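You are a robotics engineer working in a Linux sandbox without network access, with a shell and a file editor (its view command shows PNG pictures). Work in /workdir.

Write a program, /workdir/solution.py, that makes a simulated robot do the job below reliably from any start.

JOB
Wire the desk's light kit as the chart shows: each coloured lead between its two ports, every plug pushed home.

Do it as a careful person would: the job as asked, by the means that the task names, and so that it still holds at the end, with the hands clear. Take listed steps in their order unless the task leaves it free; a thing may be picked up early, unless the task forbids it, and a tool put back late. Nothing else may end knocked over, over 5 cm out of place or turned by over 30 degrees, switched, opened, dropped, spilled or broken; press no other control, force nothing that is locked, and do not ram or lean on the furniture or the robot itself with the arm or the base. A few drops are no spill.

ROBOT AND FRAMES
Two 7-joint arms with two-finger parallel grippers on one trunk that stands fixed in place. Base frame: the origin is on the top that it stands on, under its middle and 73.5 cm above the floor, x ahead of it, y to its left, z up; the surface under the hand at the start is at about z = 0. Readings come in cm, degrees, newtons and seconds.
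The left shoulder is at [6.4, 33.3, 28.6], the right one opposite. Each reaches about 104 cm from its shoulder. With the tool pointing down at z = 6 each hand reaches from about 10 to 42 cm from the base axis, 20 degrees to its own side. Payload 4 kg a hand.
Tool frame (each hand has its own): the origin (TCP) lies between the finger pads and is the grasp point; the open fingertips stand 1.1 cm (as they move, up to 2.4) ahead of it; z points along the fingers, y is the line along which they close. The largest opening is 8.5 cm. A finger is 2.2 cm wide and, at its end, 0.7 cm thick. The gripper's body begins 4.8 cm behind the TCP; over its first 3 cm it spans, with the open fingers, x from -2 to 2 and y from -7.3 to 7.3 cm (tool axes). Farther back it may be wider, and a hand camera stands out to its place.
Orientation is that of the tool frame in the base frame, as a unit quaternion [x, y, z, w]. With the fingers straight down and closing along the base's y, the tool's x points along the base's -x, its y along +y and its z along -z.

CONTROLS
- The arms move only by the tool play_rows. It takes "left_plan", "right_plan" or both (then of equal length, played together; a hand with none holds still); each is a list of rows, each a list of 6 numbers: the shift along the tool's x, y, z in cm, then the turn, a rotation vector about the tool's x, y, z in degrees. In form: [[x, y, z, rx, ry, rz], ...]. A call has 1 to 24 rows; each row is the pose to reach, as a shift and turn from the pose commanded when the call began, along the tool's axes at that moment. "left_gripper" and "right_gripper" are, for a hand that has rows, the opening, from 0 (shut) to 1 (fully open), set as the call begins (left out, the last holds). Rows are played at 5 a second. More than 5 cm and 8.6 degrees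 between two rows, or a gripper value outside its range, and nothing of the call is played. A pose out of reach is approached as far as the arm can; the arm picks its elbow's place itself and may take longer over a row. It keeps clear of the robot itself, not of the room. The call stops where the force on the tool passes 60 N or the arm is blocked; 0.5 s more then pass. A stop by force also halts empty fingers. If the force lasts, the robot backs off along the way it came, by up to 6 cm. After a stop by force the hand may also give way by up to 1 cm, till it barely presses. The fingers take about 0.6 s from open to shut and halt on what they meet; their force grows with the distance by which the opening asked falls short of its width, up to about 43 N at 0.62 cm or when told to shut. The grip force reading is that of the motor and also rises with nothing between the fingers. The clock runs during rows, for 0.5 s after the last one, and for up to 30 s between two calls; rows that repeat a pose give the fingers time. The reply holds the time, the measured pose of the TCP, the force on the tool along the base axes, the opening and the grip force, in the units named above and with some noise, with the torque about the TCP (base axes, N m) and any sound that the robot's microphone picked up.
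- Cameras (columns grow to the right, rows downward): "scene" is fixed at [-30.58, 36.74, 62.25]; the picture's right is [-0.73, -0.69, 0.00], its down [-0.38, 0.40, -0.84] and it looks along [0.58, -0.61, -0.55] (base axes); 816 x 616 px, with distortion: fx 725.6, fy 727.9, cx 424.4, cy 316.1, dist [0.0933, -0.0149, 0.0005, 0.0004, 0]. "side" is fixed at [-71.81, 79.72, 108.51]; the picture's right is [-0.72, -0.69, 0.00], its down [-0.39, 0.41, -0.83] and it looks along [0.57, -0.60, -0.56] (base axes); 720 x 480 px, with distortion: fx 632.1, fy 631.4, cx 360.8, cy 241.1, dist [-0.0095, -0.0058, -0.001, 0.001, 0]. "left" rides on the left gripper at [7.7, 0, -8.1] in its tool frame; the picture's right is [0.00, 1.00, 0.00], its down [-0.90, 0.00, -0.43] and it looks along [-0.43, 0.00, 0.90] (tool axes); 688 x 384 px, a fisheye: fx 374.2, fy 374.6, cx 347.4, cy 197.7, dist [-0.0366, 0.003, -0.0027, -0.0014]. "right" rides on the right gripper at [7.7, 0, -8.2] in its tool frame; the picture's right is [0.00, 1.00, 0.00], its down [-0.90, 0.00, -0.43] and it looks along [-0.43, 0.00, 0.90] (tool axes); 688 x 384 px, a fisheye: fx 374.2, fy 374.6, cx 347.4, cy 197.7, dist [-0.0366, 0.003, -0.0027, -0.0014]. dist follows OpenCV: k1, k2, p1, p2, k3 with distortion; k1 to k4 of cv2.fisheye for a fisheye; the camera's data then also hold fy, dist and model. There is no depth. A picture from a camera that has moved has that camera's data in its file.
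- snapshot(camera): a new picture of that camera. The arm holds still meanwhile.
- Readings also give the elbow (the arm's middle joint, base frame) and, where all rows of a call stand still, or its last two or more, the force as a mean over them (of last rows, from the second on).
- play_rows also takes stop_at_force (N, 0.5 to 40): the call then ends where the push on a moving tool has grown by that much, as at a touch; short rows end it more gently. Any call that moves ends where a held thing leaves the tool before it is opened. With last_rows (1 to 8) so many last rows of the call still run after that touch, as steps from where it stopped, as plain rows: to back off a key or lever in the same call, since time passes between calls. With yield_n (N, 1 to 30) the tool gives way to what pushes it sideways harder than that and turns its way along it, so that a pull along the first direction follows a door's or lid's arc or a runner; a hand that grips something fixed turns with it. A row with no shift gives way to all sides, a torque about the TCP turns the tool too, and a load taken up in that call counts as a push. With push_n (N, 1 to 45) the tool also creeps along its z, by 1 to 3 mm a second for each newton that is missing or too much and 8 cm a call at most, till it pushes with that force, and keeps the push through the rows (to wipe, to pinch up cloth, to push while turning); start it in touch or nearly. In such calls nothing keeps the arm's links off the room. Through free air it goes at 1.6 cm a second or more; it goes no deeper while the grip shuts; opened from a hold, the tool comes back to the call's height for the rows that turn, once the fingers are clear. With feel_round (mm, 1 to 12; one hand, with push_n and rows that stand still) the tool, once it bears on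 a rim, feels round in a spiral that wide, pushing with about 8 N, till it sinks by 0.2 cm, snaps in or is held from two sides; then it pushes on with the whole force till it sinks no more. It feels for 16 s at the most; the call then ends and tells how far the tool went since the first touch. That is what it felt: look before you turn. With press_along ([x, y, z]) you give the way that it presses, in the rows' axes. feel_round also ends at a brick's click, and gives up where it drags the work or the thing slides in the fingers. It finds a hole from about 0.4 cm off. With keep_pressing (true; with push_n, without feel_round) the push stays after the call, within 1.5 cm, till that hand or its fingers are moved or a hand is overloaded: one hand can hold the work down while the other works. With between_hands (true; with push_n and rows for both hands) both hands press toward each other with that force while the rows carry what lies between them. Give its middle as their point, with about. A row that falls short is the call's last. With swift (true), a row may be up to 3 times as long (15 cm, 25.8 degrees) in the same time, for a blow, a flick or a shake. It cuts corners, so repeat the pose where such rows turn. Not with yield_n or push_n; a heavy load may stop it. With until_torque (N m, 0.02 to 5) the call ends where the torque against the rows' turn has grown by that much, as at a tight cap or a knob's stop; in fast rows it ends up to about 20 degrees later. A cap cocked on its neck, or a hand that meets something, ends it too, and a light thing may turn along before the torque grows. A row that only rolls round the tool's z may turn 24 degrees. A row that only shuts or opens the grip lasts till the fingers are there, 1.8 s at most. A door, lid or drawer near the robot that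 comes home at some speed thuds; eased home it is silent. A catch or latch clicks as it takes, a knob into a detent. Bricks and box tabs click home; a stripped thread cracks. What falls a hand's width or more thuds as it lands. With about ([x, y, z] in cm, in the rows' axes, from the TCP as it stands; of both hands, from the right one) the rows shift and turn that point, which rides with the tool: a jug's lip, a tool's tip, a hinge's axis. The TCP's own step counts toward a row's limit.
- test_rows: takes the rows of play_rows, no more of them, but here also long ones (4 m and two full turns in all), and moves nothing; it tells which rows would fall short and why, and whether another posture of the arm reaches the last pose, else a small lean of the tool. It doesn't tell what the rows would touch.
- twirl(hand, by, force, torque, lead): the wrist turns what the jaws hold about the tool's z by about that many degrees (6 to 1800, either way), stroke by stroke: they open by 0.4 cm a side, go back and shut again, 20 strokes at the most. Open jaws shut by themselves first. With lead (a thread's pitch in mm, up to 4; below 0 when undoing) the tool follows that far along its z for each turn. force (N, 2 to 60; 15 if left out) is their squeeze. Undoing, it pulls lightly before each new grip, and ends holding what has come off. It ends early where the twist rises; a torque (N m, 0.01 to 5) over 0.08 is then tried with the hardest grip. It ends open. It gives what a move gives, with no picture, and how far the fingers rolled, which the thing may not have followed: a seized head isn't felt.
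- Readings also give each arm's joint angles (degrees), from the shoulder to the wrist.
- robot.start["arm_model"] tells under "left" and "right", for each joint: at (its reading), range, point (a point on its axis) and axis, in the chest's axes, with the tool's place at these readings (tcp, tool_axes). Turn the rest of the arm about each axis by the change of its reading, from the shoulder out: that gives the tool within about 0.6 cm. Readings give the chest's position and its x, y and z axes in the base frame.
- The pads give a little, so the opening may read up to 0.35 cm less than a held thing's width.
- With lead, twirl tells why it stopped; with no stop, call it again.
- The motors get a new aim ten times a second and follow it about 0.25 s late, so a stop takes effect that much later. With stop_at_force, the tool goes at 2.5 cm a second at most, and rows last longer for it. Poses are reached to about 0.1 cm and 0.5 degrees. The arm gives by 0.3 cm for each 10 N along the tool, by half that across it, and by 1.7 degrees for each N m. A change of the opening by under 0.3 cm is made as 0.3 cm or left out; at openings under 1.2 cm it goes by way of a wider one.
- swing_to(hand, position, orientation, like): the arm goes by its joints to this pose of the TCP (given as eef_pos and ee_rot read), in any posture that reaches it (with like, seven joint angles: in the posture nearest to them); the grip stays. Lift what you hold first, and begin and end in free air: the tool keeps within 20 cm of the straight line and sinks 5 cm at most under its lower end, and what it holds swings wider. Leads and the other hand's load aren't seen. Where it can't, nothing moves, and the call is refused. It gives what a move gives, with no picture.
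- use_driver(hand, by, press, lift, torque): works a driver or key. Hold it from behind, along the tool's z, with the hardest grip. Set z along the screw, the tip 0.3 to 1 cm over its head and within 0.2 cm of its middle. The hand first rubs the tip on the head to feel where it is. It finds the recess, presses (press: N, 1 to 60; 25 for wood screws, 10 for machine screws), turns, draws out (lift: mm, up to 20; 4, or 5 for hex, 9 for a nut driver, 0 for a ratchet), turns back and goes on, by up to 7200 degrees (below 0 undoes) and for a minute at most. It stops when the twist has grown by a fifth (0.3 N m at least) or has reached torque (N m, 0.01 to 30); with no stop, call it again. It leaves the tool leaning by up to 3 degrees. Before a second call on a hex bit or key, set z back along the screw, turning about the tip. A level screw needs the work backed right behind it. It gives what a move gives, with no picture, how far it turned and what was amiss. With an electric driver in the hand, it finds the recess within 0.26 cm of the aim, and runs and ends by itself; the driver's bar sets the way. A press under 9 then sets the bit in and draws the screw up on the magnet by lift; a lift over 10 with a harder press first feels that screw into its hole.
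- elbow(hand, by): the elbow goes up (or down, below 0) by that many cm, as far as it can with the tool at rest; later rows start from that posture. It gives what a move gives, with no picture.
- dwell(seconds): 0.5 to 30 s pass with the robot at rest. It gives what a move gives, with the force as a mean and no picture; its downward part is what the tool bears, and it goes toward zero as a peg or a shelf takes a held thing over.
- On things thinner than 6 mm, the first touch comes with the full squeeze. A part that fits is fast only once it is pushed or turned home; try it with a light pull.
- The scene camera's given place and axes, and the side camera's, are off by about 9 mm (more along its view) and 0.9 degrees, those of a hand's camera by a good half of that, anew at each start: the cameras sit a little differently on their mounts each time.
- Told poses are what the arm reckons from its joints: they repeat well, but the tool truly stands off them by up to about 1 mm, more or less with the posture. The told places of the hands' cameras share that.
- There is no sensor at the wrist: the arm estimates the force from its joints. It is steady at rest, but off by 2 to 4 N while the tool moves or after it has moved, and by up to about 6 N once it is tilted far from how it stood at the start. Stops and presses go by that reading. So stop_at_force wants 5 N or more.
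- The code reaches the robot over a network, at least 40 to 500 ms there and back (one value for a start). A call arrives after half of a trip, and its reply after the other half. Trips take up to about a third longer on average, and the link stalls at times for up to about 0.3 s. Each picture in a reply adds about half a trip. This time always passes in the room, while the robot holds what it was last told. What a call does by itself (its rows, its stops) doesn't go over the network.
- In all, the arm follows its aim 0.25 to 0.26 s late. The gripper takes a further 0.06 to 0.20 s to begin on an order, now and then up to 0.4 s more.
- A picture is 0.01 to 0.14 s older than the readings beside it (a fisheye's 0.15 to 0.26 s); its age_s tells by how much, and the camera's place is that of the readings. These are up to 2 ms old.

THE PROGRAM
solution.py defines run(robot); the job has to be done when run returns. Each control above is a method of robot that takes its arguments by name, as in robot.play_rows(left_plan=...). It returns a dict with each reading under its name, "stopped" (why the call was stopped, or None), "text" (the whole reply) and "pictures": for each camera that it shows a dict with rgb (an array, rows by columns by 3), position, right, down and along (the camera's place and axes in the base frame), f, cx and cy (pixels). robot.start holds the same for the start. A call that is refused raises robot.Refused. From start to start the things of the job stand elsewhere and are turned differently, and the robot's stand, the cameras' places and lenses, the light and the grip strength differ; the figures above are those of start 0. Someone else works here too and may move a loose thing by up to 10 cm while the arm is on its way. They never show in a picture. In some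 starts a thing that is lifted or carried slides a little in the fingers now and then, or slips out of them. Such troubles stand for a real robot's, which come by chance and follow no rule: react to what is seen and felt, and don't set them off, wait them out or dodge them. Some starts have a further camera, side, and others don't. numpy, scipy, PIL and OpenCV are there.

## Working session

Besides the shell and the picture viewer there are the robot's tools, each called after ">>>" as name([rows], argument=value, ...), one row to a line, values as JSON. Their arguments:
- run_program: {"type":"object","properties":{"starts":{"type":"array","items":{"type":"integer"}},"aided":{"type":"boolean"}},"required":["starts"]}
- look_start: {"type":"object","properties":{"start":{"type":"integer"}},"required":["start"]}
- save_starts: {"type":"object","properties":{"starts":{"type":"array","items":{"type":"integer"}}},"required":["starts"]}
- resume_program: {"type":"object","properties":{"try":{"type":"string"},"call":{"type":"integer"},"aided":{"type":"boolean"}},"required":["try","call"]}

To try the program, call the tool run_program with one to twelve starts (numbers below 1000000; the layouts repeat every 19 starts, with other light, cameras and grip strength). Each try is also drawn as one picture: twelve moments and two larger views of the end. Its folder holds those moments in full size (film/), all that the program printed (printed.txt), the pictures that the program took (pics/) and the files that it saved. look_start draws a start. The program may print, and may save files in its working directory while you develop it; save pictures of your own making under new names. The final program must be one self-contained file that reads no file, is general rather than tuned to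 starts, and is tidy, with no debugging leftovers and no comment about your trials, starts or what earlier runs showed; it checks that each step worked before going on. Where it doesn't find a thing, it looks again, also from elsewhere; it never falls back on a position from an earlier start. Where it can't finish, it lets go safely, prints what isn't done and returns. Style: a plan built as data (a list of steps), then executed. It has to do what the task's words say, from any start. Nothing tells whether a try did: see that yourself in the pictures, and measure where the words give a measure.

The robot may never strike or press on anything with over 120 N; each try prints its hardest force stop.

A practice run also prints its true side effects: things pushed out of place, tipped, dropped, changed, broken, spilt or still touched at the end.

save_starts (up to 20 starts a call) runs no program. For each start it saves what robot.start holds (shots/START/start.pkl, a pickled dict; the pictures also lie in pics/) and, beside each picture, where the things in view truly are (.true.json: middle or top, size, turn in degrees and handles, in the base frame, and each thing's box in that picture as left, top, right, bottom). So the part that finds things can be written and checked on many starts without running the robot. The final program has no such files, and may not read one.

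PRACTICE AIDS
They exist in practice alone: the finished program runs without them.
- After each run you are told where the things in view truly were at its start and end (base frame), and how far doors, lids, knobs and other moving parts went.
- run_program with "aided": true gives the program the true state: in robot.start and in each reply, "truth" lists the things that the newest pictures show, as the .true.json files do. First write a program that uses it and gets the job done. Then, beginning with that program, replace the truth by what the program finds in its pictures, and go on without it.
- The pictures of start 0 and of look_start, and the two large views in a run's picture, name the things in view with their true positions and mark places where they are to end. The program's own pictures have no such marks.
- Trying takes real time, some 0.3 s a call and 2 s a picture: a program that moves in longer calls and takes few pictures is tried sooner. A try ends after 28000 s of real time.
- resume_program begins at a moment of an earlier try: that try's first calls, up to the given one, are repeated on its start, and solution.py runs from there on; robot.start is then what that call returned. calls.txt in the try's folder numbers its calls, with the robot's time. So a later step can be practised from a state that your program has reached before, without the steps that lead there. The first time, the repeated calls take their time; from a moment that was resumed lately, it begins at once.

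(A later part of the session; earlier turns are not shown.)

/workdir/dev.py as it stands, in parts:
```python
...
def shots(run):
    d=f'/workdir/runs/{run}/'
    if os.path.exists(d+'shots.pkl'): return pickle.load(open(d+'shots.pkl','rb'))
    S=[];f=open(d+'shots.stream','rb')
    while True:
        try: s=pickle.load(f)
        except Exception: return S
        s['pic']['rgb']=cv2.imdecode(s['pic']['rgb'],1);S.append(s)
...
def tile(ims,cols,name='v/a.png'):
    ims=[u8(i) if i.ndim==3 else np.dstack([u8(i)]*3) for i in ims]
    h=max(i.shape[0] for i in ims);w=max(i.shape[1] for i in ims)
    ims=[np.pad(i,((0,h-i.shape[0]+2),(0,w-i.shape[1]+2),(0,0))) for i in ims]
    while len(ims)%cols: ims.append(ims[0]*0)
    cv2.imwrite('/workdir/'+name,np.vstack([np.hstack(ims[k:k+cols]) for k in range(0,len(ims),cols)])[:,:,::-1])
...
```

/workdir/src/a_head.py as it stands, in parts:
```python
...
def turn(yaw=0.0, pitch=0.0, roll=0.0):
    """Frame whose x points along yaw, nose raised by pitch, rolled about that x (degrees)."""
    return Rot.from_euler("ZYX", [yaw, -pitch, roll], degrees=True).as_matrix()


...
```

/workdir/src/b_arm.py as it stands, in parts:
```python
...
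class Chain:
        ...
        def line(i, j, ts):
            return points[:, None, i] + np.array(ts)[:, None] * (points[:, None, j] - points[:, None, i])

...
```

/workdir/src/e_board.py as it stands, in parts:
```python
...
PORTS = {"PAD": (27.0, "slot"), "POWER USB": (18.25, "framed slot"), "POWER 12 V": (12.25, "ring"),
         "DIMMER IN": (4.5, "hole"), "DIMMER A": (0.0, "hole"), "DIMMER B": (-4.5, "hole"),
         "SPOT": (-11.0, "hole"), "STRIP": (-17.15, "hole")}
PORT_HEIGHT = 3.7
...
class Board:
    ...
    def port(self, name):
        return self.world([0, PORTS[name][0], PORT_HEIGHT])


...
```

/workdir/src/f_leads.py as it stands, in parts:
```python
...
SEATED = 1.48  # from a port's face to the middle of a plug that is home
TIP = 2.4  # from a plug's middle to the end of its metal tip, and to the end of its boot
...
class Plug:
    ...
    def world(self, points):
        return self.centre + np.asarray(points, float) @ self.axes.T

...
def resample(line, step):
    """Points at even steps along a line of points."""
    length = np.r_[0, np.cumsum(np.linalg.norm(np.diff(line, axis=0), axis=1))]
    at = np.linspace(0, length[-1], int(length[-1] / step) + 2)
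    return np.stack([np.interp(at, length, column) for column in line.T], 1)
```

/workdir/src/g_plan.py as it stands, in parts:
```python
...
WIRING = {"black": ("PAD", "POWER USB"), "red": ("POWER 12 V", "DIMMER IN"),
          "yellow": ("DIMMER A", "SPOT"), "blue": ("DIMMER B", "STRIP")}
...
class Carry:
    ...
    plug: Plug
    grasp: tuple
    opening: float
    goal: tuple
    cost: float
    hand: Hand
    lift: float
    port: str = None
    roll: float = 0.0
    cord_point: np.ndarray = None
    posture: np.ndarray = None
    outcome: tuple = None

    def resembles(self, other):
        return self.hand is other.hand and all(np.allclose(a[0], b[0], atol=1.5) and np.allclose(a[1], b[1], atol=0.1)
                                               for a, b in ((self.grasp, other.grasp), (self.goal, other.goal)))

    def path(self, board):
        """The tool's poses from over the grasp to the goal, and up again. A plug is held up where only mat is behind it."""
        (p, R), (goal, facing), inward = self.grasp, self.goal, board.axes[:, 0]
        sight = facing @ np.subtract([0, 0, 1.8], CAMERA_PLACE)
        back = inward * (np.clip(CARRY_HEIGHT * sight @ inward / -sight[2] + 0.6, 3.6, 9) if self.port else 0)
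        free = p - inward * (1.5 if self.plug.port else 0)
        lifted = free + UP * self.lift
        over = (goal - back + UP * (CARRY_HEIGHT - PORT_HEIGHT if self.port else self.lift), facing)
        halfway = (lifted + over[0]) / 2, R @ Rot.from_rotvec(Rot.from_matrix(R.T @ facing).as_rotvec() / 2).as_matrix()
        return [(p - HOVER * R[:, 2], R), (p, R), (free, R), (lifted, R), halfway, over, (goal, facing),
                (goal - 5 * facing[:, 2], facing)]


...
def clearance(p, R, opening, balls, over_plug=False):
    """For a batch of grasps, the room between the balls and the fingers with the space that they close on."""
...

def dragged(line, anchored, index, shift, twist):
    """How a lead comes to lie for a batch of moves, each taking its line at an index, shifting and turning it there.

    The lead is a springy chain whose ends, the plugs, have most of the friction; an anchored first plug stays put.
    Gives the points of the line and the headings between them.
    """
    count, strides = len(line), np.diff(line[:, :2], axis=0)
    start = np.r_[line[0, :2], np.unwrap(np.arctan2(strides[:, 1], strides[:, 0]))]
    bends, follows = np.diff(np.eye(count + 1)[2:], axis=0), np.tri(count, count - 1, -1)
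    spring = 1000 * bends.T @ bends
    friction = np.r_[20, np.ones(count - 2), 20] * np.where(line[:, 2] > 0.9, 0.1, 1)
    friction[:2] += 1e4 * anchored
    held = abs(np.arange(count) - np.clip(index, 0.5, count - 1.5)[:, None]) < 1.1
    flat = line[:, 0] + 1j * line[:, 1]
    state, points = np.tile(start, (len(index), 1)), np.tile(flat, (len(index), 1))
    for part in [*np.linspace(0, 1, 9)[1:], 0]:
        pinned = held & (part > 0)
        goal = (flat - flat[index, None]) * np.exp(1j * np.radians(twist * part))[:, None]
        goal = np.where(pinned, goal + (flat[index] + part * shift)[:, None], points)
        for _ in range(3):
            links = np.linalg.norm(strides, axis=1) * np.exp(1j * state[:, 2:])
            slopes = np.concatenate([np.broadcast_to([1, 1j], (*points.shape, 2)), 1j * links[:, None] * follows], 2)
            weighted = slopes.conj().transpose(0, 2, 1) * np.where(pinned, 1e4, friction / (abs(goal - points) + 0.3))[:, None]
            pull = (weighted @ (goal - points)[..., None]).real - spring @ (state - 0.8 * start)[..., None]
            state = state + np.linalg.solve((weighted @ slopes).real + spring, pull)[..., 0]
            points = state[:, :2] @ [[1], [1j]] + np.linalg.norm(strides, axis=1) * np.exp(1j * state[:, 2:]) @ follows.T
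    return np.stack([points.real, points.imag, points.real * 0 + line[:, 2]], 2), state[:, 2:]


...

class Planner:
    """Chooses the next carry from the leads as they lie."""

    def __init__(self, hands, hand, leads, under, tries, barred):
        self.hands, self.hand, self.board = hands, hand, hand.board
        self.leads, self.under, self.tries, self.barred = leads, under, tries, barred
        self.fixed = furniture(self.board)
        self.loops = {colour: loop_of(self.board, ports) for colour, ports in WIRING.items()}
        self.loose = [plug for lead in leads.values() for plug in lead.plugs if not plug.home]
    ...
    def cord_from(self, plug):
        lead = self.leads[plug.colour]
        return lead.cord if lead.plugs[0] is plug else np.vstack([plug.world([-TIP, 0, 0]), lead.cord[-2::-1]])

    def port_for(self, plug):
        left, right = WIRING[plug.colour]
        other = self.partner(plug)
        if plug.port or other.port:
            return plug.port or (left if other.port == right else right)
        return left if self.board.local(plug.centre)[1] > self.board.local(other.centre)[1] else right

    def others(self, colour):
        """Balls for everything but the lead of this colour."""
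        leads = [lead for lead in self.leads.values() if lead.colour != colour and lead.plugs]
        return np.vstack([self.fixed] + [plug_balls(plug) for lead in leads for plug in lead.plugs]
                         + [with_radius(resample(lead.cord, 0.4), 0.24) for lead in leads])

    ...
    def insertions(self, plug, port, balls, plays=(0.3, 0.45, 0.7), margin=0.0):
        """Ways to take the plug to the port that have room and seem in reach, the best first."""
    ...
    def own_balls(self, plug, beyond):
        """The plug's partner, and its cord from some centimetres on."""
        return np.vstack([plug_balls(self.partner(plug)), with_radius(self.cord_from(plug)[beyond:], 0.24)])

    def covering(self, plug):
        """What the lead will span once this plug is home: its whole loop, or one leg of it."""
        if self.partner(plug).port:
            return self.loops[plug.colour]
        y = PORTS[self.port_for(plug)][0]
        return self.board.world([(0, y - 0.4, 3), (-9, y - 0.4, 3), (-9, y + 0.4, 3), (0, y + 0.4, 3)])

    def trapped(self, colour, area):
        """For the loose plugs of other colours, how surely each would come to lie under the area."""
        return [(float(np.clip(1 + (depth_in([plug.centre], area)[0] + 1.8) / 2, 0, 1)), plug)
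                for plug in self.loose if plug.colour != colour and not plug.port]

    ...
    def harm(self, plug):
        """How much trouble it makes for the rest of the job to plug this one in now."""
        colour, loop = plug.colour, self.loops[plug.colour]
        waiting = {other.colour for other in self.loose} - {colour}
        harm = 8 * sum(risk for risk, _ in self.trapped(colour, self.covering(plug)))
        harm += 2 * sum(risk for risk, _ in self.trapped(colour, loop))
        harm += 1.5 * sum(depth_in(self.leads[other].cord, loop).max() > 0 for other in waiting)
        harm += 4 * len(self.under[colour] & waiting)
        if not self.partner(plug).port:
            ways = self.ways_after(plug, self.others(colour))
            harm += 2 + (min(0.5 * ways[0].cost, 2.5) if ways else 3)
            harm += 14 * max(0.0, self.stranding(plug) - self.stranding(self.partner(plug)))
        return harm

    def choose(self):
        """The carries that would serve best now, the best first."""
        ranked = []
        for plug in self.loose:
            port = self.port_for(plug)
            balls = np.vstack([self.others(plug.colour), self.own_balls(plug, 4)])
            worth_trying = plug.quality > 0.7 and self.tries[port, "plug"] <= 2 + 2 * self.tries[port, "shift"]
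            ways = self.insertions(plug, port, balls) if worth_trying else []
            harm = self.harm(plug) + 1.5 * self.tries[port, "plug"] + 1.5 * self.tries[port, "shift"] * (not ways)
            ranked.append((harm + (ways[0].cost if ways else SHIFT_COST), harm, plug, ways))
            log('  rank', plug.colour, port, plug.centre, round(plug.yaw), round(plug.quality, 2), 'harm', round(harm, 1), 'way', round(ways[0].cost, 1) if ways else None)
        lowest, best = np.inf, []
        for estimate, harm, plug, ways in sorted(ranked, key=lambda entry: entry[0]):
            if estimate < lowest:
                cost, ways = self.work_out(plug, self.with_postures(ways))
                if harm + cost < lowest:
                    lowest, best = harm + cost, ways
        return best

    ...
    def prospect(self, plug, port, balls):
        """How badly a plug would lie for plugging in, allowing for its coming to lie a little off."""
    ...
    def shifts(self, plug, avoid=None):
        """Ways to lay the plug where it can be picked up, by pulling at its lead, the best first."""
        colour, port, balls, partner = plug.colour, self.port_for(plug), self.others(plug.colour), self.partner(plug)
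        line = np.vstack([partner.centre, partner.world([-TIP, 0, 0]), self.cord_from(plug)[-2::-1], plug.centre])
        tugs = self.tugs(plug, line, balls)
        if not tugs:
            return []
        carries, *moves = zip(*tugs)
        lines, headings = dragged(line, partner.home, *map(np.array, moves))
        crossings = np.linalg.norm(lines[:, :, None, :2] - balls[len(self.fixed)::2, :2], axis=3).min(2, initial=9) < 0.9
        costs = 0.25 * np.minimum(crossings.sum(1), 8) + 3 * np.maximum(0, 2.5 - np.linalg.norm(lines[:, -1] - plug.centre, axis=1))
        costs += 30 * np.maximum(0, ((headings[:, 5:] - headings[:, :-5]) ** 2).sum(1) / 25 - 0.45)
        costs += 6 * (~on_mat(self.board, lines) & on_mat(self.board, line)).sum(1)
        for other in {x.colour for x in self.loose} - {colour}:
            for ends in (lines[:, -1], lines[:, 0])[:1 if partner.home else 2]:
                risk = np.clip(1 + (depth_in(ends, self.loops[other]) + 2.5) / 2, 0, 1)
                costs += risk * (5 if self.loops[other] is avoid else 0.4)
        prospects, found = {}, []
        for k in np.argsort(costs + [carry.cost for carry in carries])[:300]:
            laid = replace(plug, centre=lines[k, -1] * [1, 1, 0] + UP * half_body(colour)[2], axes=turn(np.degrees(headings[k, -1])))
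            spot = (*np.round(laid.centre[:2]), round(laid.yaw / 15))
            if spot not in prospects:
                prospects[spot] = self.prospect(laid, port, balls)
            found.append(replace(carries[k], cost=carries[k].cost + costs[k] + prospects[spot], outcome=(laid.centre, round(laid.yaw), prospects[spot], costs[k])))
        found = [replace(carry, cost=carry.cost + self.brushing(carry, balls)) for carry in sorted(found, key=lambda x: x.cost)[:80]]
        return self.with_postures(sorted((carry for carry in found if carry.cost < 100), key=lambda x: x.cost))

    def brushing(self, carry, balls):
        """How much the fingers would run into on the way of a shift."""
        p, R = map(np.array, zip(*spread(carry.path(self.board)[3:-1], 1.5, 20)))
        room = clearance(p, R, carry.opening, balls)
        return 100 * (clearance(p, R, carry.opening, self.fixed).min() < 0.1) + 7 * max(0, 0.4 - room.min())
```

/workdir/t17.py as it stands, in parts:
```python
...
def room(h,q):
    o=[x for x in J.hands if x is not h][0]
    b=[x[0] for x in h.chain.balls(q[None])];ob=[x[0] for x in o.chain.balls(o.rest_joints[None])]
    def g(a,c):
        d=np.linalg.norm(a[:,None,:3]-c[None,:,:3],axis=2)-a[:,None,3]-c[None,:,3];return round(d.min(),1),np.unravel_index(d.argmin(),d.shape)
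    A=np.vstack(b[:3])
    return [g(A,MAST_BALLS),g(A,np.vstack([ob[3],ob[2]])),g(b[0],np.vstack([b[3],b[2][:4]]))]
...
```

View /workdir/runs/016_start133/film.png

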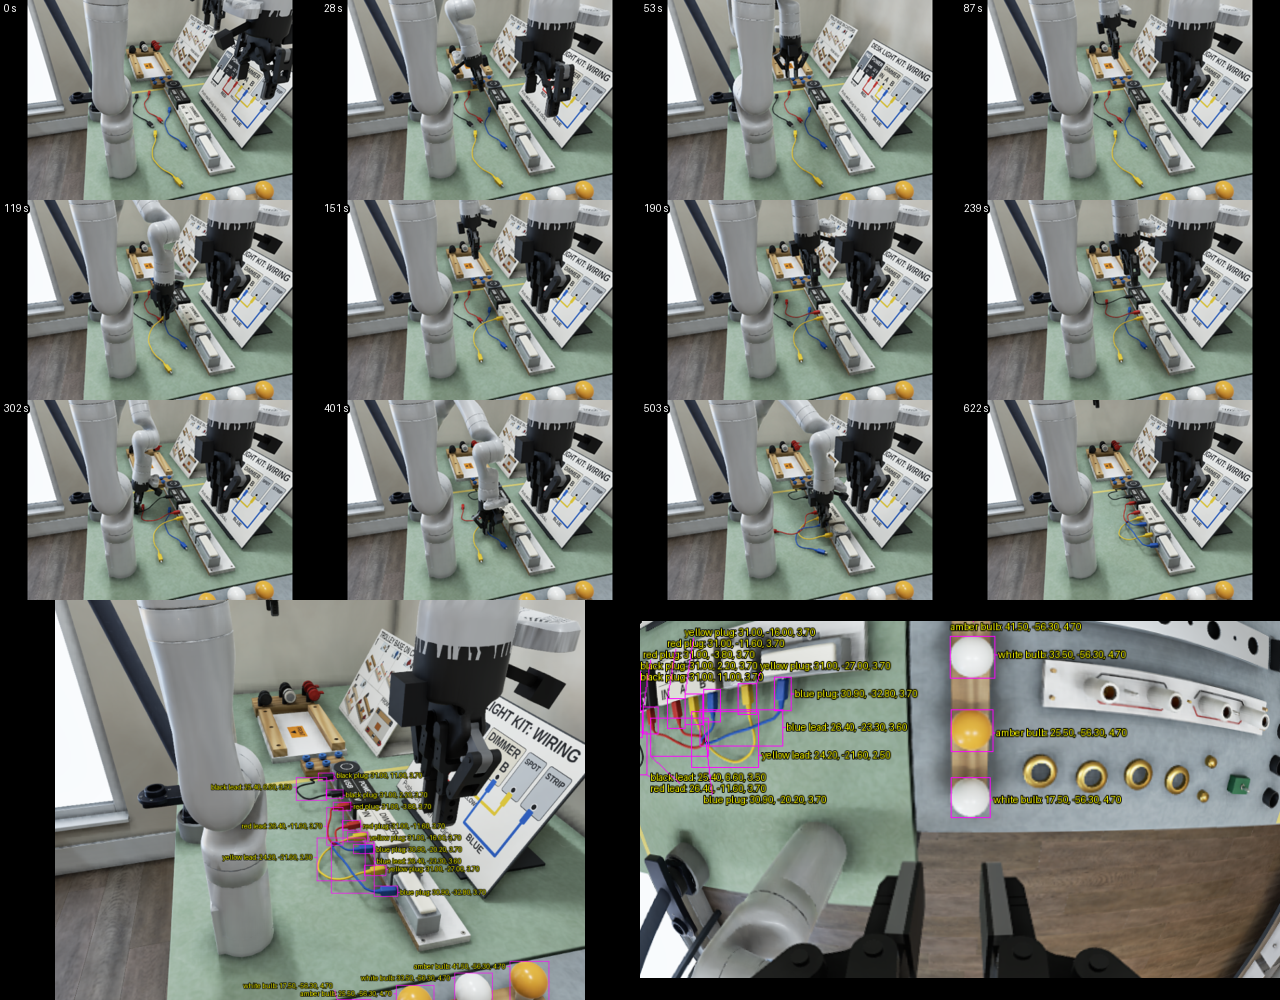

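```bash
cd /workdir && grep -n "SHOT.*survey\|CARRY\|rank\|under" runs/016_start133/log.txt | cut -c1-170 | tail -75; cat > t33.py <<'EOF'
from dev import *
S=shots(sys.argv[1]);idx=list(map(int,sys.argv[2].split(',')))
tile([S[k]['pic']['rgb'] for k in idx],2)
EOF
```

```text
181:CARRY red DIMMER IN left [ 23.79 -10.91   0.7 ] -73 grasp [ 23.57 -10.19   2.5 ] [ 0.  0. -1.] REV goal [ 30.21 -11.51   5.5 ] None 1.1 2.3 0 [ 50.  37. -27.  98.  21
213:    SHOT 21 survey []
215:    SHOT 22 survey []
251:  under {'black': set(), 'red': set(), 'yellow': set(), 'blue': {'yellow', 'red'}}
253:  rank black POWER USB [ 19.05 -12.6    0.6 ] -68 0.94 harm 5.1 way 0.7
254:  rank black PAD [17.02 12.07  0.6 ] 78 0.87 harm 7.0 way 0.2
255:  rank red POWER 12 V [20.95  5.24  0.7 ] 81 0.99 harm 16.7 way 0.0
256:  rank yellow SPOT [ 18.76 -32.53   0.7 ] -91 0.98 harm 11.5 way 2.4
257:  rank blue STRIP [ 28.57 -28.62   0.7 ] -76 0.99 harm 13.0 way None
258:  rank blue DIMMER B [29.83 -4.26  0.7 ] 70 0.98 harm 13.0 way None
259:CARRY black POWER USB left [ 19.05 -12.6    0.6 ] -68 grasp [ 18.94 -12.32   2.48] [ 0.  0. -1.] REV goal [30.68  2.24  5.58] None 0.8 2.6 0 [ 56.  38. -28.  97.  22.
292:    SHOT 25 survey []
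294:    SHOT 26 survey []
330:  under {'black': set(), 'red': {'black'}, 'yellow': set(), 'blue': {'yellow', 'red'}}
332:  rank black PAD [15.45 15.14  0.6 ] 96 0.85 harm 10.0 way 0.5
333:  rank red POWER 12 V [20.94  5.22  0.7 ] 81 0.98 harm 15.5 way 0.2
334:  rank yellow SPOT [ 18.74 -32.57   0.7 ] -92 0.98 harm 11.5 way 2.4
335:  rank blue DIMMER B [29.82 -4.25  0.7 ] 71 0.98 harm 13.0 way None
336:  rank blue STRIP [ 28.58 -28.65   0.7 ] -76 0.98 harm 13.0 way None
337:CARRY red None left [20.94  5.22  0.7 ] 81 grasp [20.94  5.22  2.51] [ 0.  0. -1.] FWD goal [19.87 -1.99  2.66] None 2.8 2.2 0.0 [ 30.  25. -40. 125.  26.  38.  10.]
363:    SHOT 28 survey []
365:    SHOT 29 survey []
401:  under {'black': {'red'}, 'red': set(), 'yellow': set(), 'blue': {'yellow', 'red'}}
403:  rank black PAD [6.12 0.6  0.6 ] 174 0.73 harm 5.6 way None
404:  rank red POWER 12 V [18.48  1.26  0.7 ] 81 0.99 harm 11.5 way 0.1
405:  rank yellow SPOT [ 18.73 -32.57   0.7 ] -92 0.98 harm 11.5 way 2.4
406:  rank blue STRIP [ 28.55 -28.68   0.7 ] -76 0.99 harm 13.0 way None
407:  rank blue DIMMER B [29.81 -4.28  0.7 ] 70 0.98 harm 13.0 way None
408:CARRY black None left [6.12 0.6  0.6 ] 174 grasp [15.53 -2.13  2.58] [-0.17  0.05 -0.98] FWD goal [21.22 -7.38  2.73] [15.18 -2.03  0.5 ] 5.0 1.7 0.0 [ 62.  28.  -6. 
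433:    SHOT 31 survey []
435:    SHOT 32 survey []
471:  under {'black': {'red'}, 'red': set(), 'yellow': set(), 'blue': {'yellow', 'red'}}
473:  rank black PAD [10.08 -8.07  0.6 ] -171 0.95 harm 5.6 way 0.3
474:  rank red POWER 12 V [18.46  1.3   0.7 ] 81 0.98 harm 13.0 way 0.0
475:  rank yellow SPOT [ 18.74 -32.57   0.7 ] -92 0.98 harm 11.5 way 2.5
476:  rank blue DIMMER B [29.83 -4.27  0.7 ] 70 0.98 harm 13.0 way None
477:  rank blue STRIP [ 28.57 -28.67   0.7 ] -75 0.99 harm 13.0 way None
478:CARRY black PAD left [10.08 -8.07  0.6 ] -171 grasp [10.61 -7.98  2.56] [-0.12 -0.02 -0.99] REV goal [30.45 10.99  5.66] None 0.9 3.1 0 [ 48.  36. -43. 108.  24.  46.
512:    SHOT 35 survey []
514:    SHOT 36 survey []
542:  under {'black': set(), 'red': set(), 'yellow': set(), 'blue': {'yellow', 'red'}}
544:  rank red POWER 12 V [18.47  1.31  0.7 ] 81 0.99 harm 11.5 way 0.1
545:  rank yellow SPOT [ 18.74 -32.51   0.7 ] -91 0.98 harm 11.5 way 2.5
546:  rank blue STRIP [ 28.54 -28.62   0.7 ] -76 0.99 harm 13.0 way None
547:  rank blue DIMMER B [29.82 -4.26  0.7 ] 70 0.98 harm 13.0 way None
548:CARRY blue None left [29.82 -4.26  0.7 ] 70 grasp [ 25.2  -19.91   2.42] [ 0.  0. -1.] FWD goal [ 21.73 -23.15   2.57] [ 25.2  -19.91   0.22] 13.7 1.7 0.0 [66. 45. -7
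573:    SHOT 38 survey []
575:    SHOT 39 survey []
603:  under {'black': set(), 'red': set(), 'yellow': set(), 'blue': {'yellow', 'red'}}
605:  rank red POWER 12 V [18.48  1.37  0.7 ] 81 0.98 harm 11.5 way 0.1
606:  rank yellow SPOT [ 18.77 -32.48   0.7 ] -91 0.98 harm 3.8 way 2.5
607:  rank blue DIMMER B [26.15 -8.58  0.7 ] 56 0.99 harm 13.0 way 1.9
608:  rank blue STRIP [ 27.66 -30.36   0.7 ] -55 0.98 harm 13.0 way 1.4
609:CARRY yellow SPOT left [ 18.77 -32.48   0.7 ] -91 grasp [ 18.78 -31.12   2.69] [-0.   -0.29 -0.96] REV goal [ 29.58 -27.01   5.69] None 3.9 2.8 0 [ 62.  46. -25.  83.
642:    SHOT 42 survey []
644:    SHOT 43 survey []
663:  under {'black': set(), 'red': set(), 'yellow': set(), 'blue': {'yellow', 'red'}}
665:  rank red POWER 12 V [18.47  1.32  0.7 ] 81 0.98 harm 11.5 way 0.1
666:  rank blue DIMMER B [26.13 -8.61  0.7 ] 56 0.98 harm 6.2 way 1.5
667:  rank blue STRIP [ 27.65 -30.39   0.7 ] -55 0.95 harm 6.3 way 2.6
668:CARRY blue DIMMER B left [26.13 -8.61  0.7 ] 56 grasp [25.96 -8.86  2.5 ] [ 0.  0. -1.] REV goal [ 30.65 -20.51   5.5 ] None 1.7 2.3 0 [  78.   34.   21.  100.  -16. 
701:    SHOT 46 survey []
703:    SHOT 47 survey []
721:  under {'black': set(), 'red': {'blue'}, 'yellow': {'blue', 'red'}, 'blue': set()}
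723:  rank red POWER 12 V [ 11.65 -15.61   0.7 ] 143 0.95 harm 4.0 way 0.0
724:  rank blue STRIP [ 26.56 -31.59   0.7 ] -36 0.99 harm 0.0 way 0.2
725:CARRY blue STRIP left [ 26.56 -31.59   0.7 ] -36 grasp [ 26.22 -31.34   2.54] [ 0.06 -0.04 -1.  ] REV goal [ 30.5  -33.16   5.54] None 0.8 2.8 0 [ 71.  57.  -8.  50. 
757:    SHOT 50 survey []
759:    SHOT 51 survey []
770:  under {'black': set(), 'red': {'blue'}, 'yellow': {'blue', 'red'}, 'blue': set()}
772:  rank red POWER 12 V [ 12.37 -23.43   0.7 ] 178 0.93 harm 0.0 way 1.7
773:CARRY red POWER 12 V left [ 12.37 -23.43   0.7 ] 178 grasp [ 13.27 -23.47   2.69] [-0.29  0.01 -0.96] FWD goal [30.06 -3.76  5.69] None 2.5 2.8 0 [ 76.  50.   8.  68.
807:    SHOT 54 survey []
809:    SHOT 55 survey []
818:  under {'black': set(), 'red': set(), 'yellow': {'blue'}, 'blue': set()}
```

```bash
cd /workdir && python t33.py 016_start133 42,43,46,47,50,51,54,55; sed -n 773,818p runs/016_start133/log.txt | cut -c1-200
```

```text
CARRY red POWER 12 V left [ 12.37 -23.43   0.7 ] 178 grasp [ 13.27 -23.47   2.69] [-0.29  0.01 -0.96] FWD goal [30.06 -3.76  5.69] None 2.5 2.8 0 [ 76.  50.   8.  68. -23.  71. -58.]
 step use left 557
 step approach left 557
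      play left 3 2.8 [24.5  -1.02 27.21] [24.5 -1.  27.2] F [-0.2, -2.5, -0.8] w 2.77 None  560.6
      swing left [ 15.9  -23.58  11.29] [-0.01 -0.03 -0.02] [ 76.  50.   8.  68. -23.  71. -58.] [ 75.  50.   7.  68. -22.  70. -59.] None 563.1
 step take_aim left 563
    SHOT 52 take_aim []
    aim [-0.04  0.02  0.  ] 1.3 0.98
    tilt -11.4 [ 0.04 -0.01  0.16] 0.98
 step pinch left 563
      play left 3 None [ 13.81 -23.44   8.9 ] [ 13.84 -23.44   8.92] F [-1.0, -1.0, -0.7] w 2.77 None  564.9
      play left 17 None [ 12.93 -23.43   2.97] [ 12.95 -23.4    2.91] F [-0.4, -0.5, -0.7] w 2.77 None  568.9
      play left 3 0 [ 12.93 -23.43   2.97] [ 12.95 -23.41   2.92] F [-0.4, -0.6, -0.7] w 1.36 None  570.6
 step bring left 571
      play left 24 None [ 14.96 -18.51   8.5 ] [ 15.   -18.49   8.46] F [-0.1, -1.5, -0.8] w 1.36 None  576.1
      play left 24 None [19.4  -7.78  8.34] [19.38 -7.8   8.3 ] F [2.1, -4.0, -1.0] w 1.36 None  581.5
      play left 10 None [21.06 -3.75  8.29] [21.15 -3.94  8.37] F [3.7, -6.8, -1.4] w 1.36 None  584.2
 step push_home left 584
    SHOT 53 line_up []
    held [-0.02 -0.   -0.01] [0. 0. 0.] 1.0 believed [22.08 -3.95  6.43]
      play left 17 None [28.47 -3.76  5.65] [28.35 -3.55  5.56] F [-0.3, -4.3, -0.3] w 1.36 None  588.6
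      play left 13 None [31.27 -3.77  5.65] [29.88 -3.78  5.7 ] F [0.0, -4.7, 0.4] w 1.36 None stopped in row 11 (left hand): the force on the tool changed by as much as was asked; the commanded pose 
    touch 0.19 [-0.19 -0.02  0.05]
      play left 11 None [31.37 -3.78  5.7 ] [30.33 -3.77  5.69] F [-17.5, -2.3, 4.1] w 1.36 snap  594.4
    pushed -0.26 [ 0.26 -0.01  0.04] True
      play left 1 None [30.33 -3.78  5.7 ] [30.31 -3.77  5.66] F [-0.1, -4.8, 0.1] w 1.36 None  595.3
 step let_go left 595
      play left 3 2.8 [30.33 -3.78  5.7 ] [30.31 -3.77  5.66] F [1.3, -1.0, -1.1] w 2.85 None  597.2
      play left 4 None [28.87 -3.78 10.48] [28.82 -3.57 10.36] F [-0.1, -1.9, -1.3] w 2.85 None  598.7
      play left 1 None [28.87 -3.78 12.  ] [28.83 -3.63 11.88] F [1.3, -2.6, -0.9] w 2.85 None  599.7
      play left 3 None [28.87 -3.78 16.  ] [28.78 -3.56 15.84] F [0.3, -2.9, -1.6] w 2.85 None  601.1
 step survey left 601
      swing left [24.5  -1.02 27.21] [0.03 0.01 0.03] [ 98.  13.  41. 102.  -5.  66. -56.] [ 95.  13.  37. 101.  -4.  66. -58.] None 608.9
      play left 3 8.5 [24.5  -1.02 27.21] [24.52 -1.   27.22] F [-0.8, -1.4, -1.4] w 8.5 None  610.5
    SHOT 54 survey []
      swing left [ 24.46 -25.    27.21] [ 0.02 -0.03 -0.07] [ 76.  43.   4.  50.   2.  86. -74.] [ 76.  43.   4.  49.   2.  86. -73.] None 613.9
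    SHOT 55 survey []
   port PAD 0.75 -0.35 True
   port POWER USB 0.86 -0.2 True
   port POWER 12 V 0.97 -0.05 True
   port DIMMER IN 0.96 -0.04 True
   port DIMMER A 0.96 0.05 True
   port SPOT 0.96 0.06 True
   port DIMMER B 0.86 -0.01 True
   port STRIP 0.73 -0.12 True
  under {'black': set(), 'red': set(), 'yellow': {'blue'}, 'blue': set()}
```

View /workdir/v/a.png

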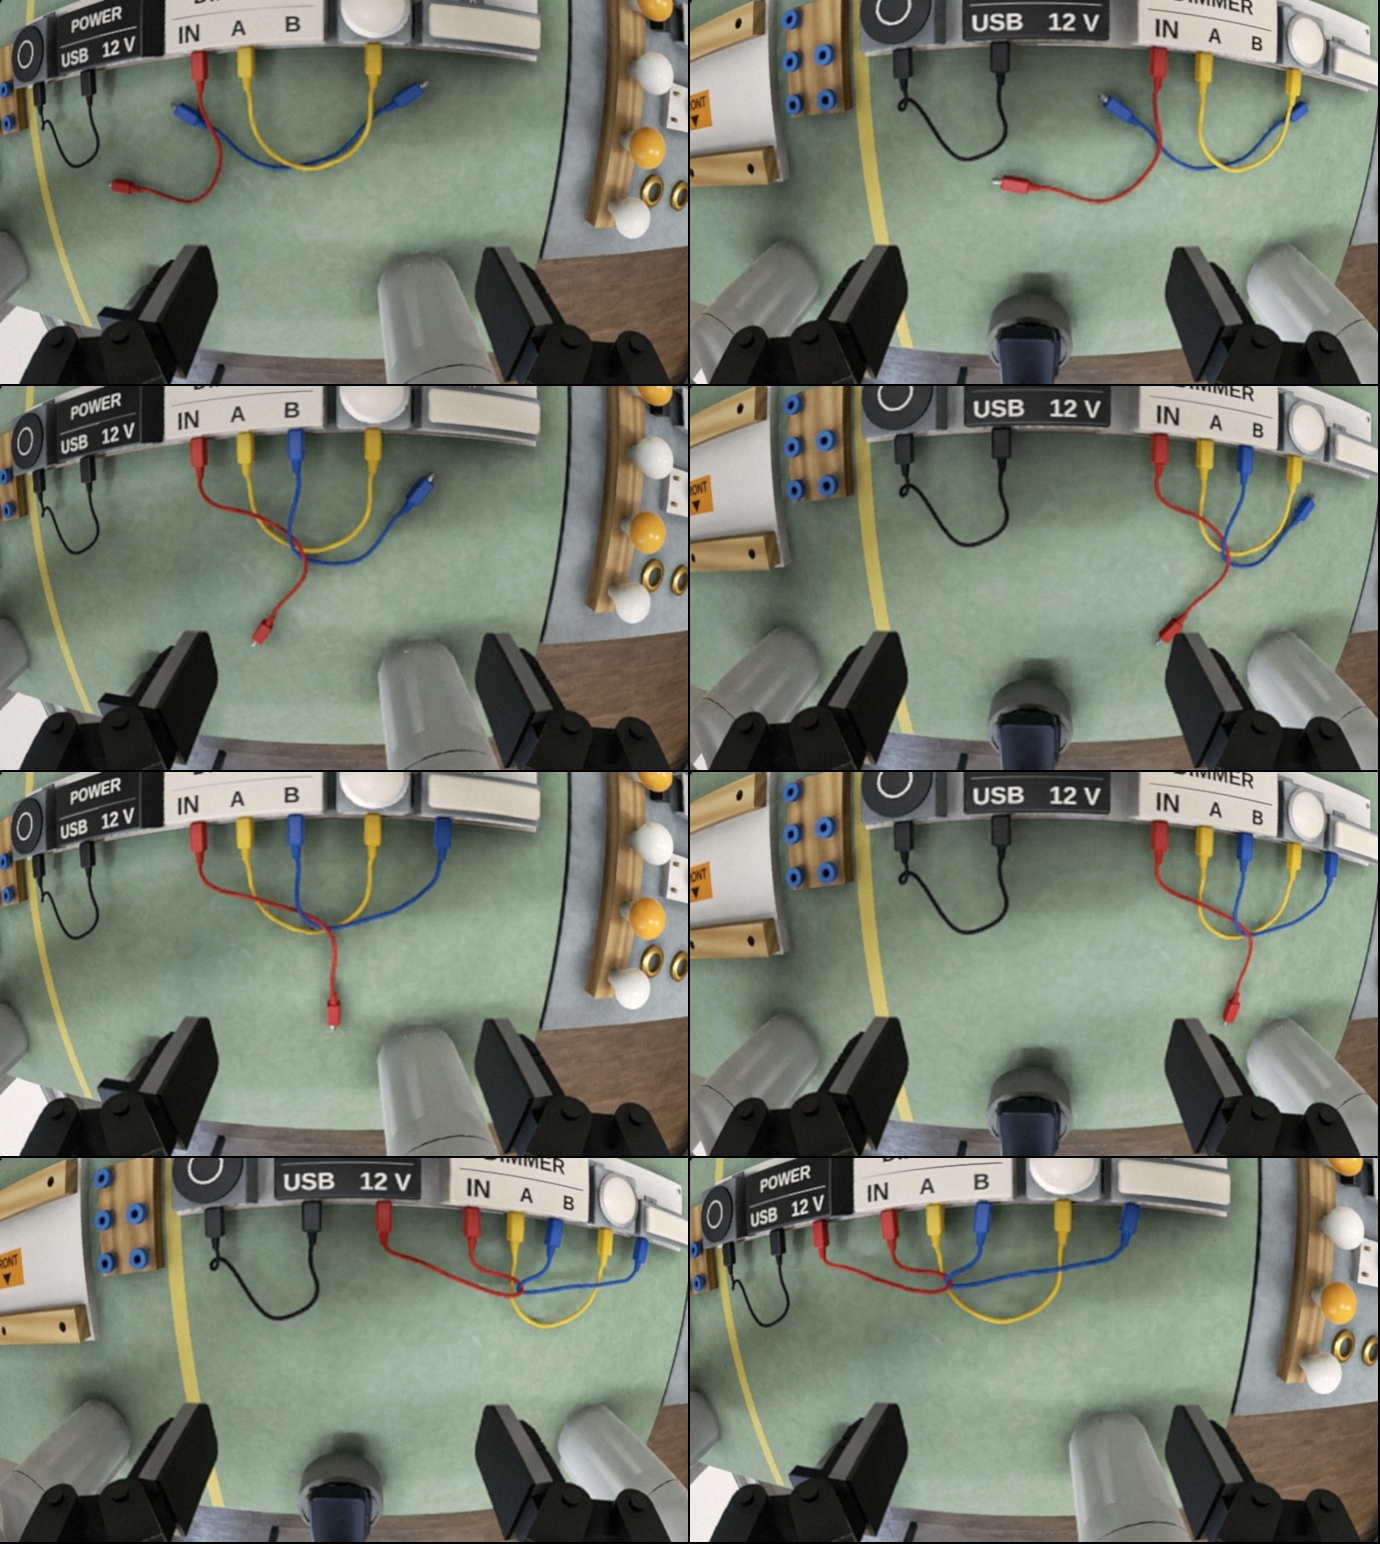

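```bash
cd /workdir && python - <<'EOF'
p='src/g_plan.py';s=open(p).read()
def rep(a,b,n=1):
    global s
    assert s.count(a)==n,(a,s.count(a))
    s=s.replace(a,b)
rep('''    roll: float = 0.0
    cord_point''','''    roll: float = 0.0
    long_way: bool = False
    cord_point''')
rep('''        halfway = (lifted + over[0]) / 2, R @ Rot.from_rotvec(Rot.from_matrix(R.T @ facing).as_rotvec() / 2).as_matrix()
''','''        half_turn = Rot.from_rotvec(Rot.from_matrix(R.T @ facing).as_rotvec() / 2).as_matrix()
        halfway = (lifted + over[0]) / 2, turn(180 * self.long_way) @ R @ half_turn
''')
rep('''    count, strides = len(line), np.diff(line[:, :2], axis=0)
    start = np.r_[line[0, :2], np.unwrap(np.arctan2(strides[:, 1], strides[:, 0]))]
''','''    count, lengths = len(line), np.linalg.norm(np.diff(line[:, :2], axis=0), axis=1)
    start = np.r_[line[0, :2], headings_along(line)]
''')
rep('np.linalg.norm(strides, axis=1) * np.exp','lengths * np.exp',2)
rep('''def dragged(line''','''def headings_along(line):
    """The directions of a line's strides seen from above, in radians, without jumps."""
    x, y = np.diff(line[:, :2], axis=0).T
    return np.unwrap(np.arctan2(y, x))


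def dragged(line''')
rep('''class Planner:''','''def crosses(line, other):
    """Whether two lines of points meet, seen from above."""
    a, b = (resample(np.array(points)[:, :2], 0.4) for points in (line, other))
    return np.linalg.norm(a[:, None] - b, axis=2).min() < 0.3


def side_by_side(colour, other):
    """Whether the chart has these two leads beside each other, so that they have no reason to cross."""
    a, b = (sorted(PORTS[port][0] for port in WIRING[name]) for name in (colour, other))
    return a[1] < b[0] or b[1] < a[0]


class Planner:''')
rep('''    def port_for(self, plug):''','''    def line_to(self, plug):
        """The whole lead as points, from its other plug's middle to this one's."""
        partner = self.partner(plug)
        return np.vstack([partner.centre, partner.world([-TIP, 0, 0]), self.cord_from(plug)[-2::-1], plug.centre])

    def route(self, plug, port):
        """The way over the desk that the plug takes to the port."""
        return [plug.centre, *self.board.world([(-x, PORTS[port][0], PORT_HEIGHT) for x in (7, SEATED)])]

    def hooks(self, colour, way):
        """Whether carrying this lead along the way would take it back over one that it lies under, and link the two."""
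        return any(crosses(way, self.line_to(self.leads[other].plugs[0]))
                   for other in self.under[colour] if side_by_side(colour, other))

    def sweep(self, plug, headings):
        """By how many degrees the plug has to turn for a lead with these headings to end as a plain bow, with no curl."""
        first, last = np.degrees(headings[..., 0]), np.degrees(headings[..., -1])
        bow = -180 if self.port_for(plug) == WIRING[plug.colour][0] else 180
        return 360 * np.round((first + bow) / 360) + self.board.yaw - last

    def port_for(self, plug):''')
rep('''        harm += 4 * len(self.under[colour] & waiting)
''','''        harm += 4 * len(self.under[colour] & waiting)
        harm += 6 * sum(crosses(self.route(other, self.port_for(other)), area) and crosses(self.line_to(other), area)
                        for other in self.loose if side_by_side(colour, other.colour))
''')
rep('''        colour, loop = plug.colour, self.loops[plug.colour]
''','''        colour, loop, area = plug.colour, self.loops[plug.colour], self.covering(plug)
''')
rep('''self.trapped(colour, self.covering(plug)))
        harm += 2''','''self.trapped(colour, area))
        harm += 2''')
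rep('''            balls = np.vstack([self.others(plug.colour), self.own_balls(plug, 4)])
            worth_trying = plug.quality > 0.7 and self.tries[port, "plug"] <= 2 + 2 * self.tries[port, "shift"]
            ways = self.insertions(plug, port, balls) if worth_trying else []
''','''            ways = self.plugging(plug, port)
''')
rep('''    def choose(self):''','''    def plugging(self, plug, port):
        """The ways to plug this one in from where it lies; none if it should rather be laid elsewhere first."""
        tried, shifted = self.tries[port, "plug"], self.tries[port, "shift"]
        if plug.quality <= 0.7 or tried > 2 + 2 * shifted or (shifted < 3 and self.hooks(plug.colour, self.route(plug, port))):
            return []
        long_way = not plug.port and 180 < abs(self.sweep(plug, headings_along(self.line_to(plug)))) < 250 and shifted < 3
        balls = np.vstack([self.others(plug.colour), self.own_balls(plug, 4)])
        return [replace(carry, long_way=long_way) for carry in self.insertions(plug, port, balls)]

    def choose(self):''')
rep('''        line = np.vstack([partner.centre, partner.world([-TIP, 0, 0]), self.cord_from(plug)[-2::-1], plug.centre])
        tugs''','''        line = self.line_to(plug)
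        tugs''')
rep('''        costs += 6 * (~on_mat''','''        costs += 0.04 * np.maximum(0, abs(self.sweep(plug, headings)) - 130)
        costs += 6 * (~on_mat''')
rep('''                prospects[spot] = self.prospect(laid, port, balls)
''','''                prospects[spot] = self.prospect(laid, port, balls) + 8 * self.hooks(colour, self.route(laid, port))
''')
rep('''        return 100 * (clearance(p, R, carry.opening, self.fixed).min() < 0.1) + 7 * max(0, 0.4 - room.min())''','''        return 100 * (clearance(p, R, carry.opening, self.fixed).min() < 0.1) + 7 * max(0, 0.4 - room.min()) \\
            + 8 * self.hooks(carry.plug.colour, p)''')
open(p,'w').write(s)
EOF
grep -n "SHOT.*survey" runs/016_start133/log.txt | head -4; for st in 13,14 17,18 21,22 31,32 35,36 38,39 42,43 50,51; do echo == $st; python t16.py 016_start133 $st 2>&1 | tail -12|cut -c1-250 | awk '/^->/{n++; if(n>1) next} {print}'; done
```

```text
49:    SHOT 13 survey []
51:    SHOT 14 survey []
132:    SHOT 17 survey []
134:    SHOT 18 survey []
== 13,14
  rank black POWER USB [ 19.06 -12.61   0.6 ] -68 0.94 harm 7.7 way 0.1
  rank black PAD [17.03 12.06  0.6 ] 78 0.89 harm 14.4 way 0.2
  rank red DIMMER IN [ 23.78 -10.94   0.7 ] -73 0.99 harm 12.7 way 1.1
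  rank red POWER 12 V [23.78 13.53  0.7 ] 74 0.98 harm 23.5 way 0.1
  rank yellow DIMMER A [ 19.85 -19.47   0.7 ] 78 0.98 harm 6.6 way 0.0
  rank yellow SPOT [ 21.87 -43.78   0.7 ] -69 0.98 harm 14.6 way 1.0
  rank blue STRIP [ 28.56 -28.66   0.7 ] -76 0.99 harm 5.0 way None
  rank blue DIMMER B [29.82 -4.28  0.7 ] 70 0.99 harm 2.8 way None
1.44057297706604 {'black': set(), 'red': set(), 'yellow': set(), 'blue': set()}
-> yellow DIMMER A left [ 19.79 -19.77   2.47] [ 0.  0. -1.] [ 30.65 -16.01   5.47] None 0.2 2.8 0 [  86.   43.   18.   82.  -15.   58. -142.] None
== 17,18
  rank black POWER USB [ 19.07 -12.59   0.6 ] -68 0.94 harm 7.7 way 0.1
  rank black PAD [17.01 12.07  0.6 ] 78 0.89 harm 14.3 way 0.2
  rank red POWER 12 V [23.79 13.56  0.7 ] 74 0.99 harm 23.5 way 0.1
  rank red DIMMER IN [ 23.79 -10.91   0.7 ] -73 0.98 harm 12.7 way 1.0
  rank yellow SPOT [ 18.77 -32.51   0.7 ] -91 0.98 harm 11.5 way 2.4
  rank blue STRIP [ 28.58 -28.62   0.7 ] -76 0.98 harm 9.0 way None
  rank blue DIMMER B [29.83 -4.26  0.7 ] 70 0.98 harm 9.0 way None
1.2534568309783936 {'black': set(), 'red': set(), 'yellow': set(), 'blue': {'yellow'}}
-> black POWER USB left [ 18.96 -12.31   2.45] [ 0.  0. -1.] [30.68  2.24  5.55] None 0.2 3.0999999999999996 0 [ 56.  38. -28.  97.  22.  51. -25.] None
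== 21,22
  rank black POWER USB [ 19.05 -12.6    0.6 ] -68 0.94 harm 5.1 way 0.7
  rank black PAD [17.02 12.07  0.6 ] 78 0.87 harm 7.0 way 0.2
  rank red POWER 12 V [20.95  5.24  0.7 ] 81 0.99 harm 22.6 way 0.0
  rank yellow SPOT [ 18.76 -32.53   0.7 ] -91 0.98 harm 11.5 way 2.4
  rank blue STRIP [ 28.57 -28.62   0.7 ] -76 0.99 harm 13.0 way None
  rank blue DIMMER B [29.83 -4.26  0.7 ] 70 0.98 harm 13.0 way None
1.0551834106445312 {'black': set(), 'red': set(), 'yellow': set(), 'blue': {'yellow', 'red'}}
-> black POWER USB left [ 18.94 -12.32   2.48] [ 0.  0. -1.] [30.68  2.24  5.58] None 0.8 2.6 0 [ 56.  38. -28.  97.  22.  51. -25.] None
== 31,32
  rank black PAD [10.08 -8.07  0.6 ] -171 0.95 harm 5.6 way 0.3
  rank red POWER 12 V [18.46  1.3   0.7 ] 81 0.98 harm 19.0 way 0.0
  rank yellow SPOT [ 18.74 -32.57   0.7 ] -92 0.98 harm 11.5 way 2.5
  rank blue DIMMER B [29.83 -4.27  0.7 ] 70 0.98 harm 13.0 way None
  rank blue STRIP [ 28.57 -28.67   0.7 ] -75 0.99 harm 13.0 way None
0.8665859699249268 {'black': {'red'}, 'red': set(), 'yellow': set(), 'blue': {'yellow', 'red'}}
-> black PAD left [10.61 -7.98  2.56] [-0.12 -0.02 -0.99] [30.45 10.99  5.66] None 1.2 3.0999999999999996 0 [ 69.  29. -11. 109.  -3.  43. -86.] None
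== 35,36
  rank red POWER 12 V [18.47  1.31  0.7 ] 81 0.99 harm 17.5 way 0.1
  rank yellow SPOT [ 18.74 -32.51   0.7 ] -91 0.98 harm 11.5 way 2.5
  rank blue STRIP [ 28.54 -28.62   0.7 ] -76 0.99 harm 13.0 way None
  rank blue DIMMER B [29.82 -4.26  0.7 ] 70 0.98 harm 13.0 way None
3.960966110229492 {'black': set(), 'red': set(), 'yellow': set(), 'blue': {'yellow', 'red'}}
-> blue None left [ 25.2  -19.91   2.42] [ 0.  0. -1.] [ 25.06 -23.35   2.57] [ 25.2  -19.91   0.22] 7.5 1.7 0.0 [  84.   46.   25.   78.  -20.   61. -155.] (array([ 25.18, -32.69,   0.7 ]), -95, np.float64(3.186810529449376), np.float64(1.4))
== 38,39
  rank black PAD [34.5  12.36  0.6 ] 12 0.0 harm 1.9 way None
  rank red POWER 12 V [18.48  1.37  0.7 ] 81 0.98 harm 17.5 way 0.1
  rank yellow SPOT [ 18.77 -32.48   0.7 ] -91 0.98 harm 3.8 way 2.5
  rank blue DIMMER B [26.15 -8.58  0.7 ] 56 0.99 harm 13.0 way None
  rank blue STRIP [ 27.66 -30.36   0.7 ] -55 0.98 harm 13.0 way 1.4
0.6245458126068115 {'black': set(), 'red': set(), 'yellow': set(), 'blue': {'red', 'yellow'}}
-> yellow SPOT left [ 18.78 -31.12   2.69] [-0.   -0.29 -0.96] [ 29.58 -27.01   5.69] None 3.9 2.8 0 [ 62.  46. -25.  83.  22.  39.  -2.] None
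== 42,43
  rank black PAD [34.33 12.53  0.6 ] 12 0.0 harm 1.8 way None
  rank red POWER 12 V [18.47  1.32  0.7 ] 81 0.98 harm 17.5 way 0.1
  rank blue DIMMER B [26.13 -8.61  0.7 ] 56 0.98 harm 6.2 way None
  rank blue STRIP [ 27.65 -30.39   0.7 ] -55 0.95 harm 6.3 way 2.6
2.2900474071502686 {'black': set(), 'red': set(), 'yellow': set(), 'blue': {'yellow', 'red'}}
-> black None right [28.59 11.2   4.42] [ 0.  0. -1.] [16.5  11.87  4.57] [28.59 11.2   3.5 ] 7.2 1.7 0.0 [ 64.  35.   1.  91.  -1.  54. -38.] (array([22.51, 14.58,  0.6 ]), 52, np.float64(0.5687499999999999), np.float64(0.18890731361174806))
== 50,51
  rank black PAD [33.9  12.53  0.6 ] 12 0.0 harm 0.0 way None
  rank red POWER 12 V [ 12.37 -23.43   0.7 ] 178 0.93 harm 0.0 way 1.7
0.37241172790527344 {'black': set(), 'red': {'blue'}, 'yellow': {'red', 'blue'}, 'blue': set()}
-> red POWER 12 V left [ 13.16 -23.47   2.67] [-0.24  0.01 -0.97] [30.18 -3.76  5.67] None 2.5 2.8 0 [ 78.  49.   9.  70. -21.  68. -60.] None
```

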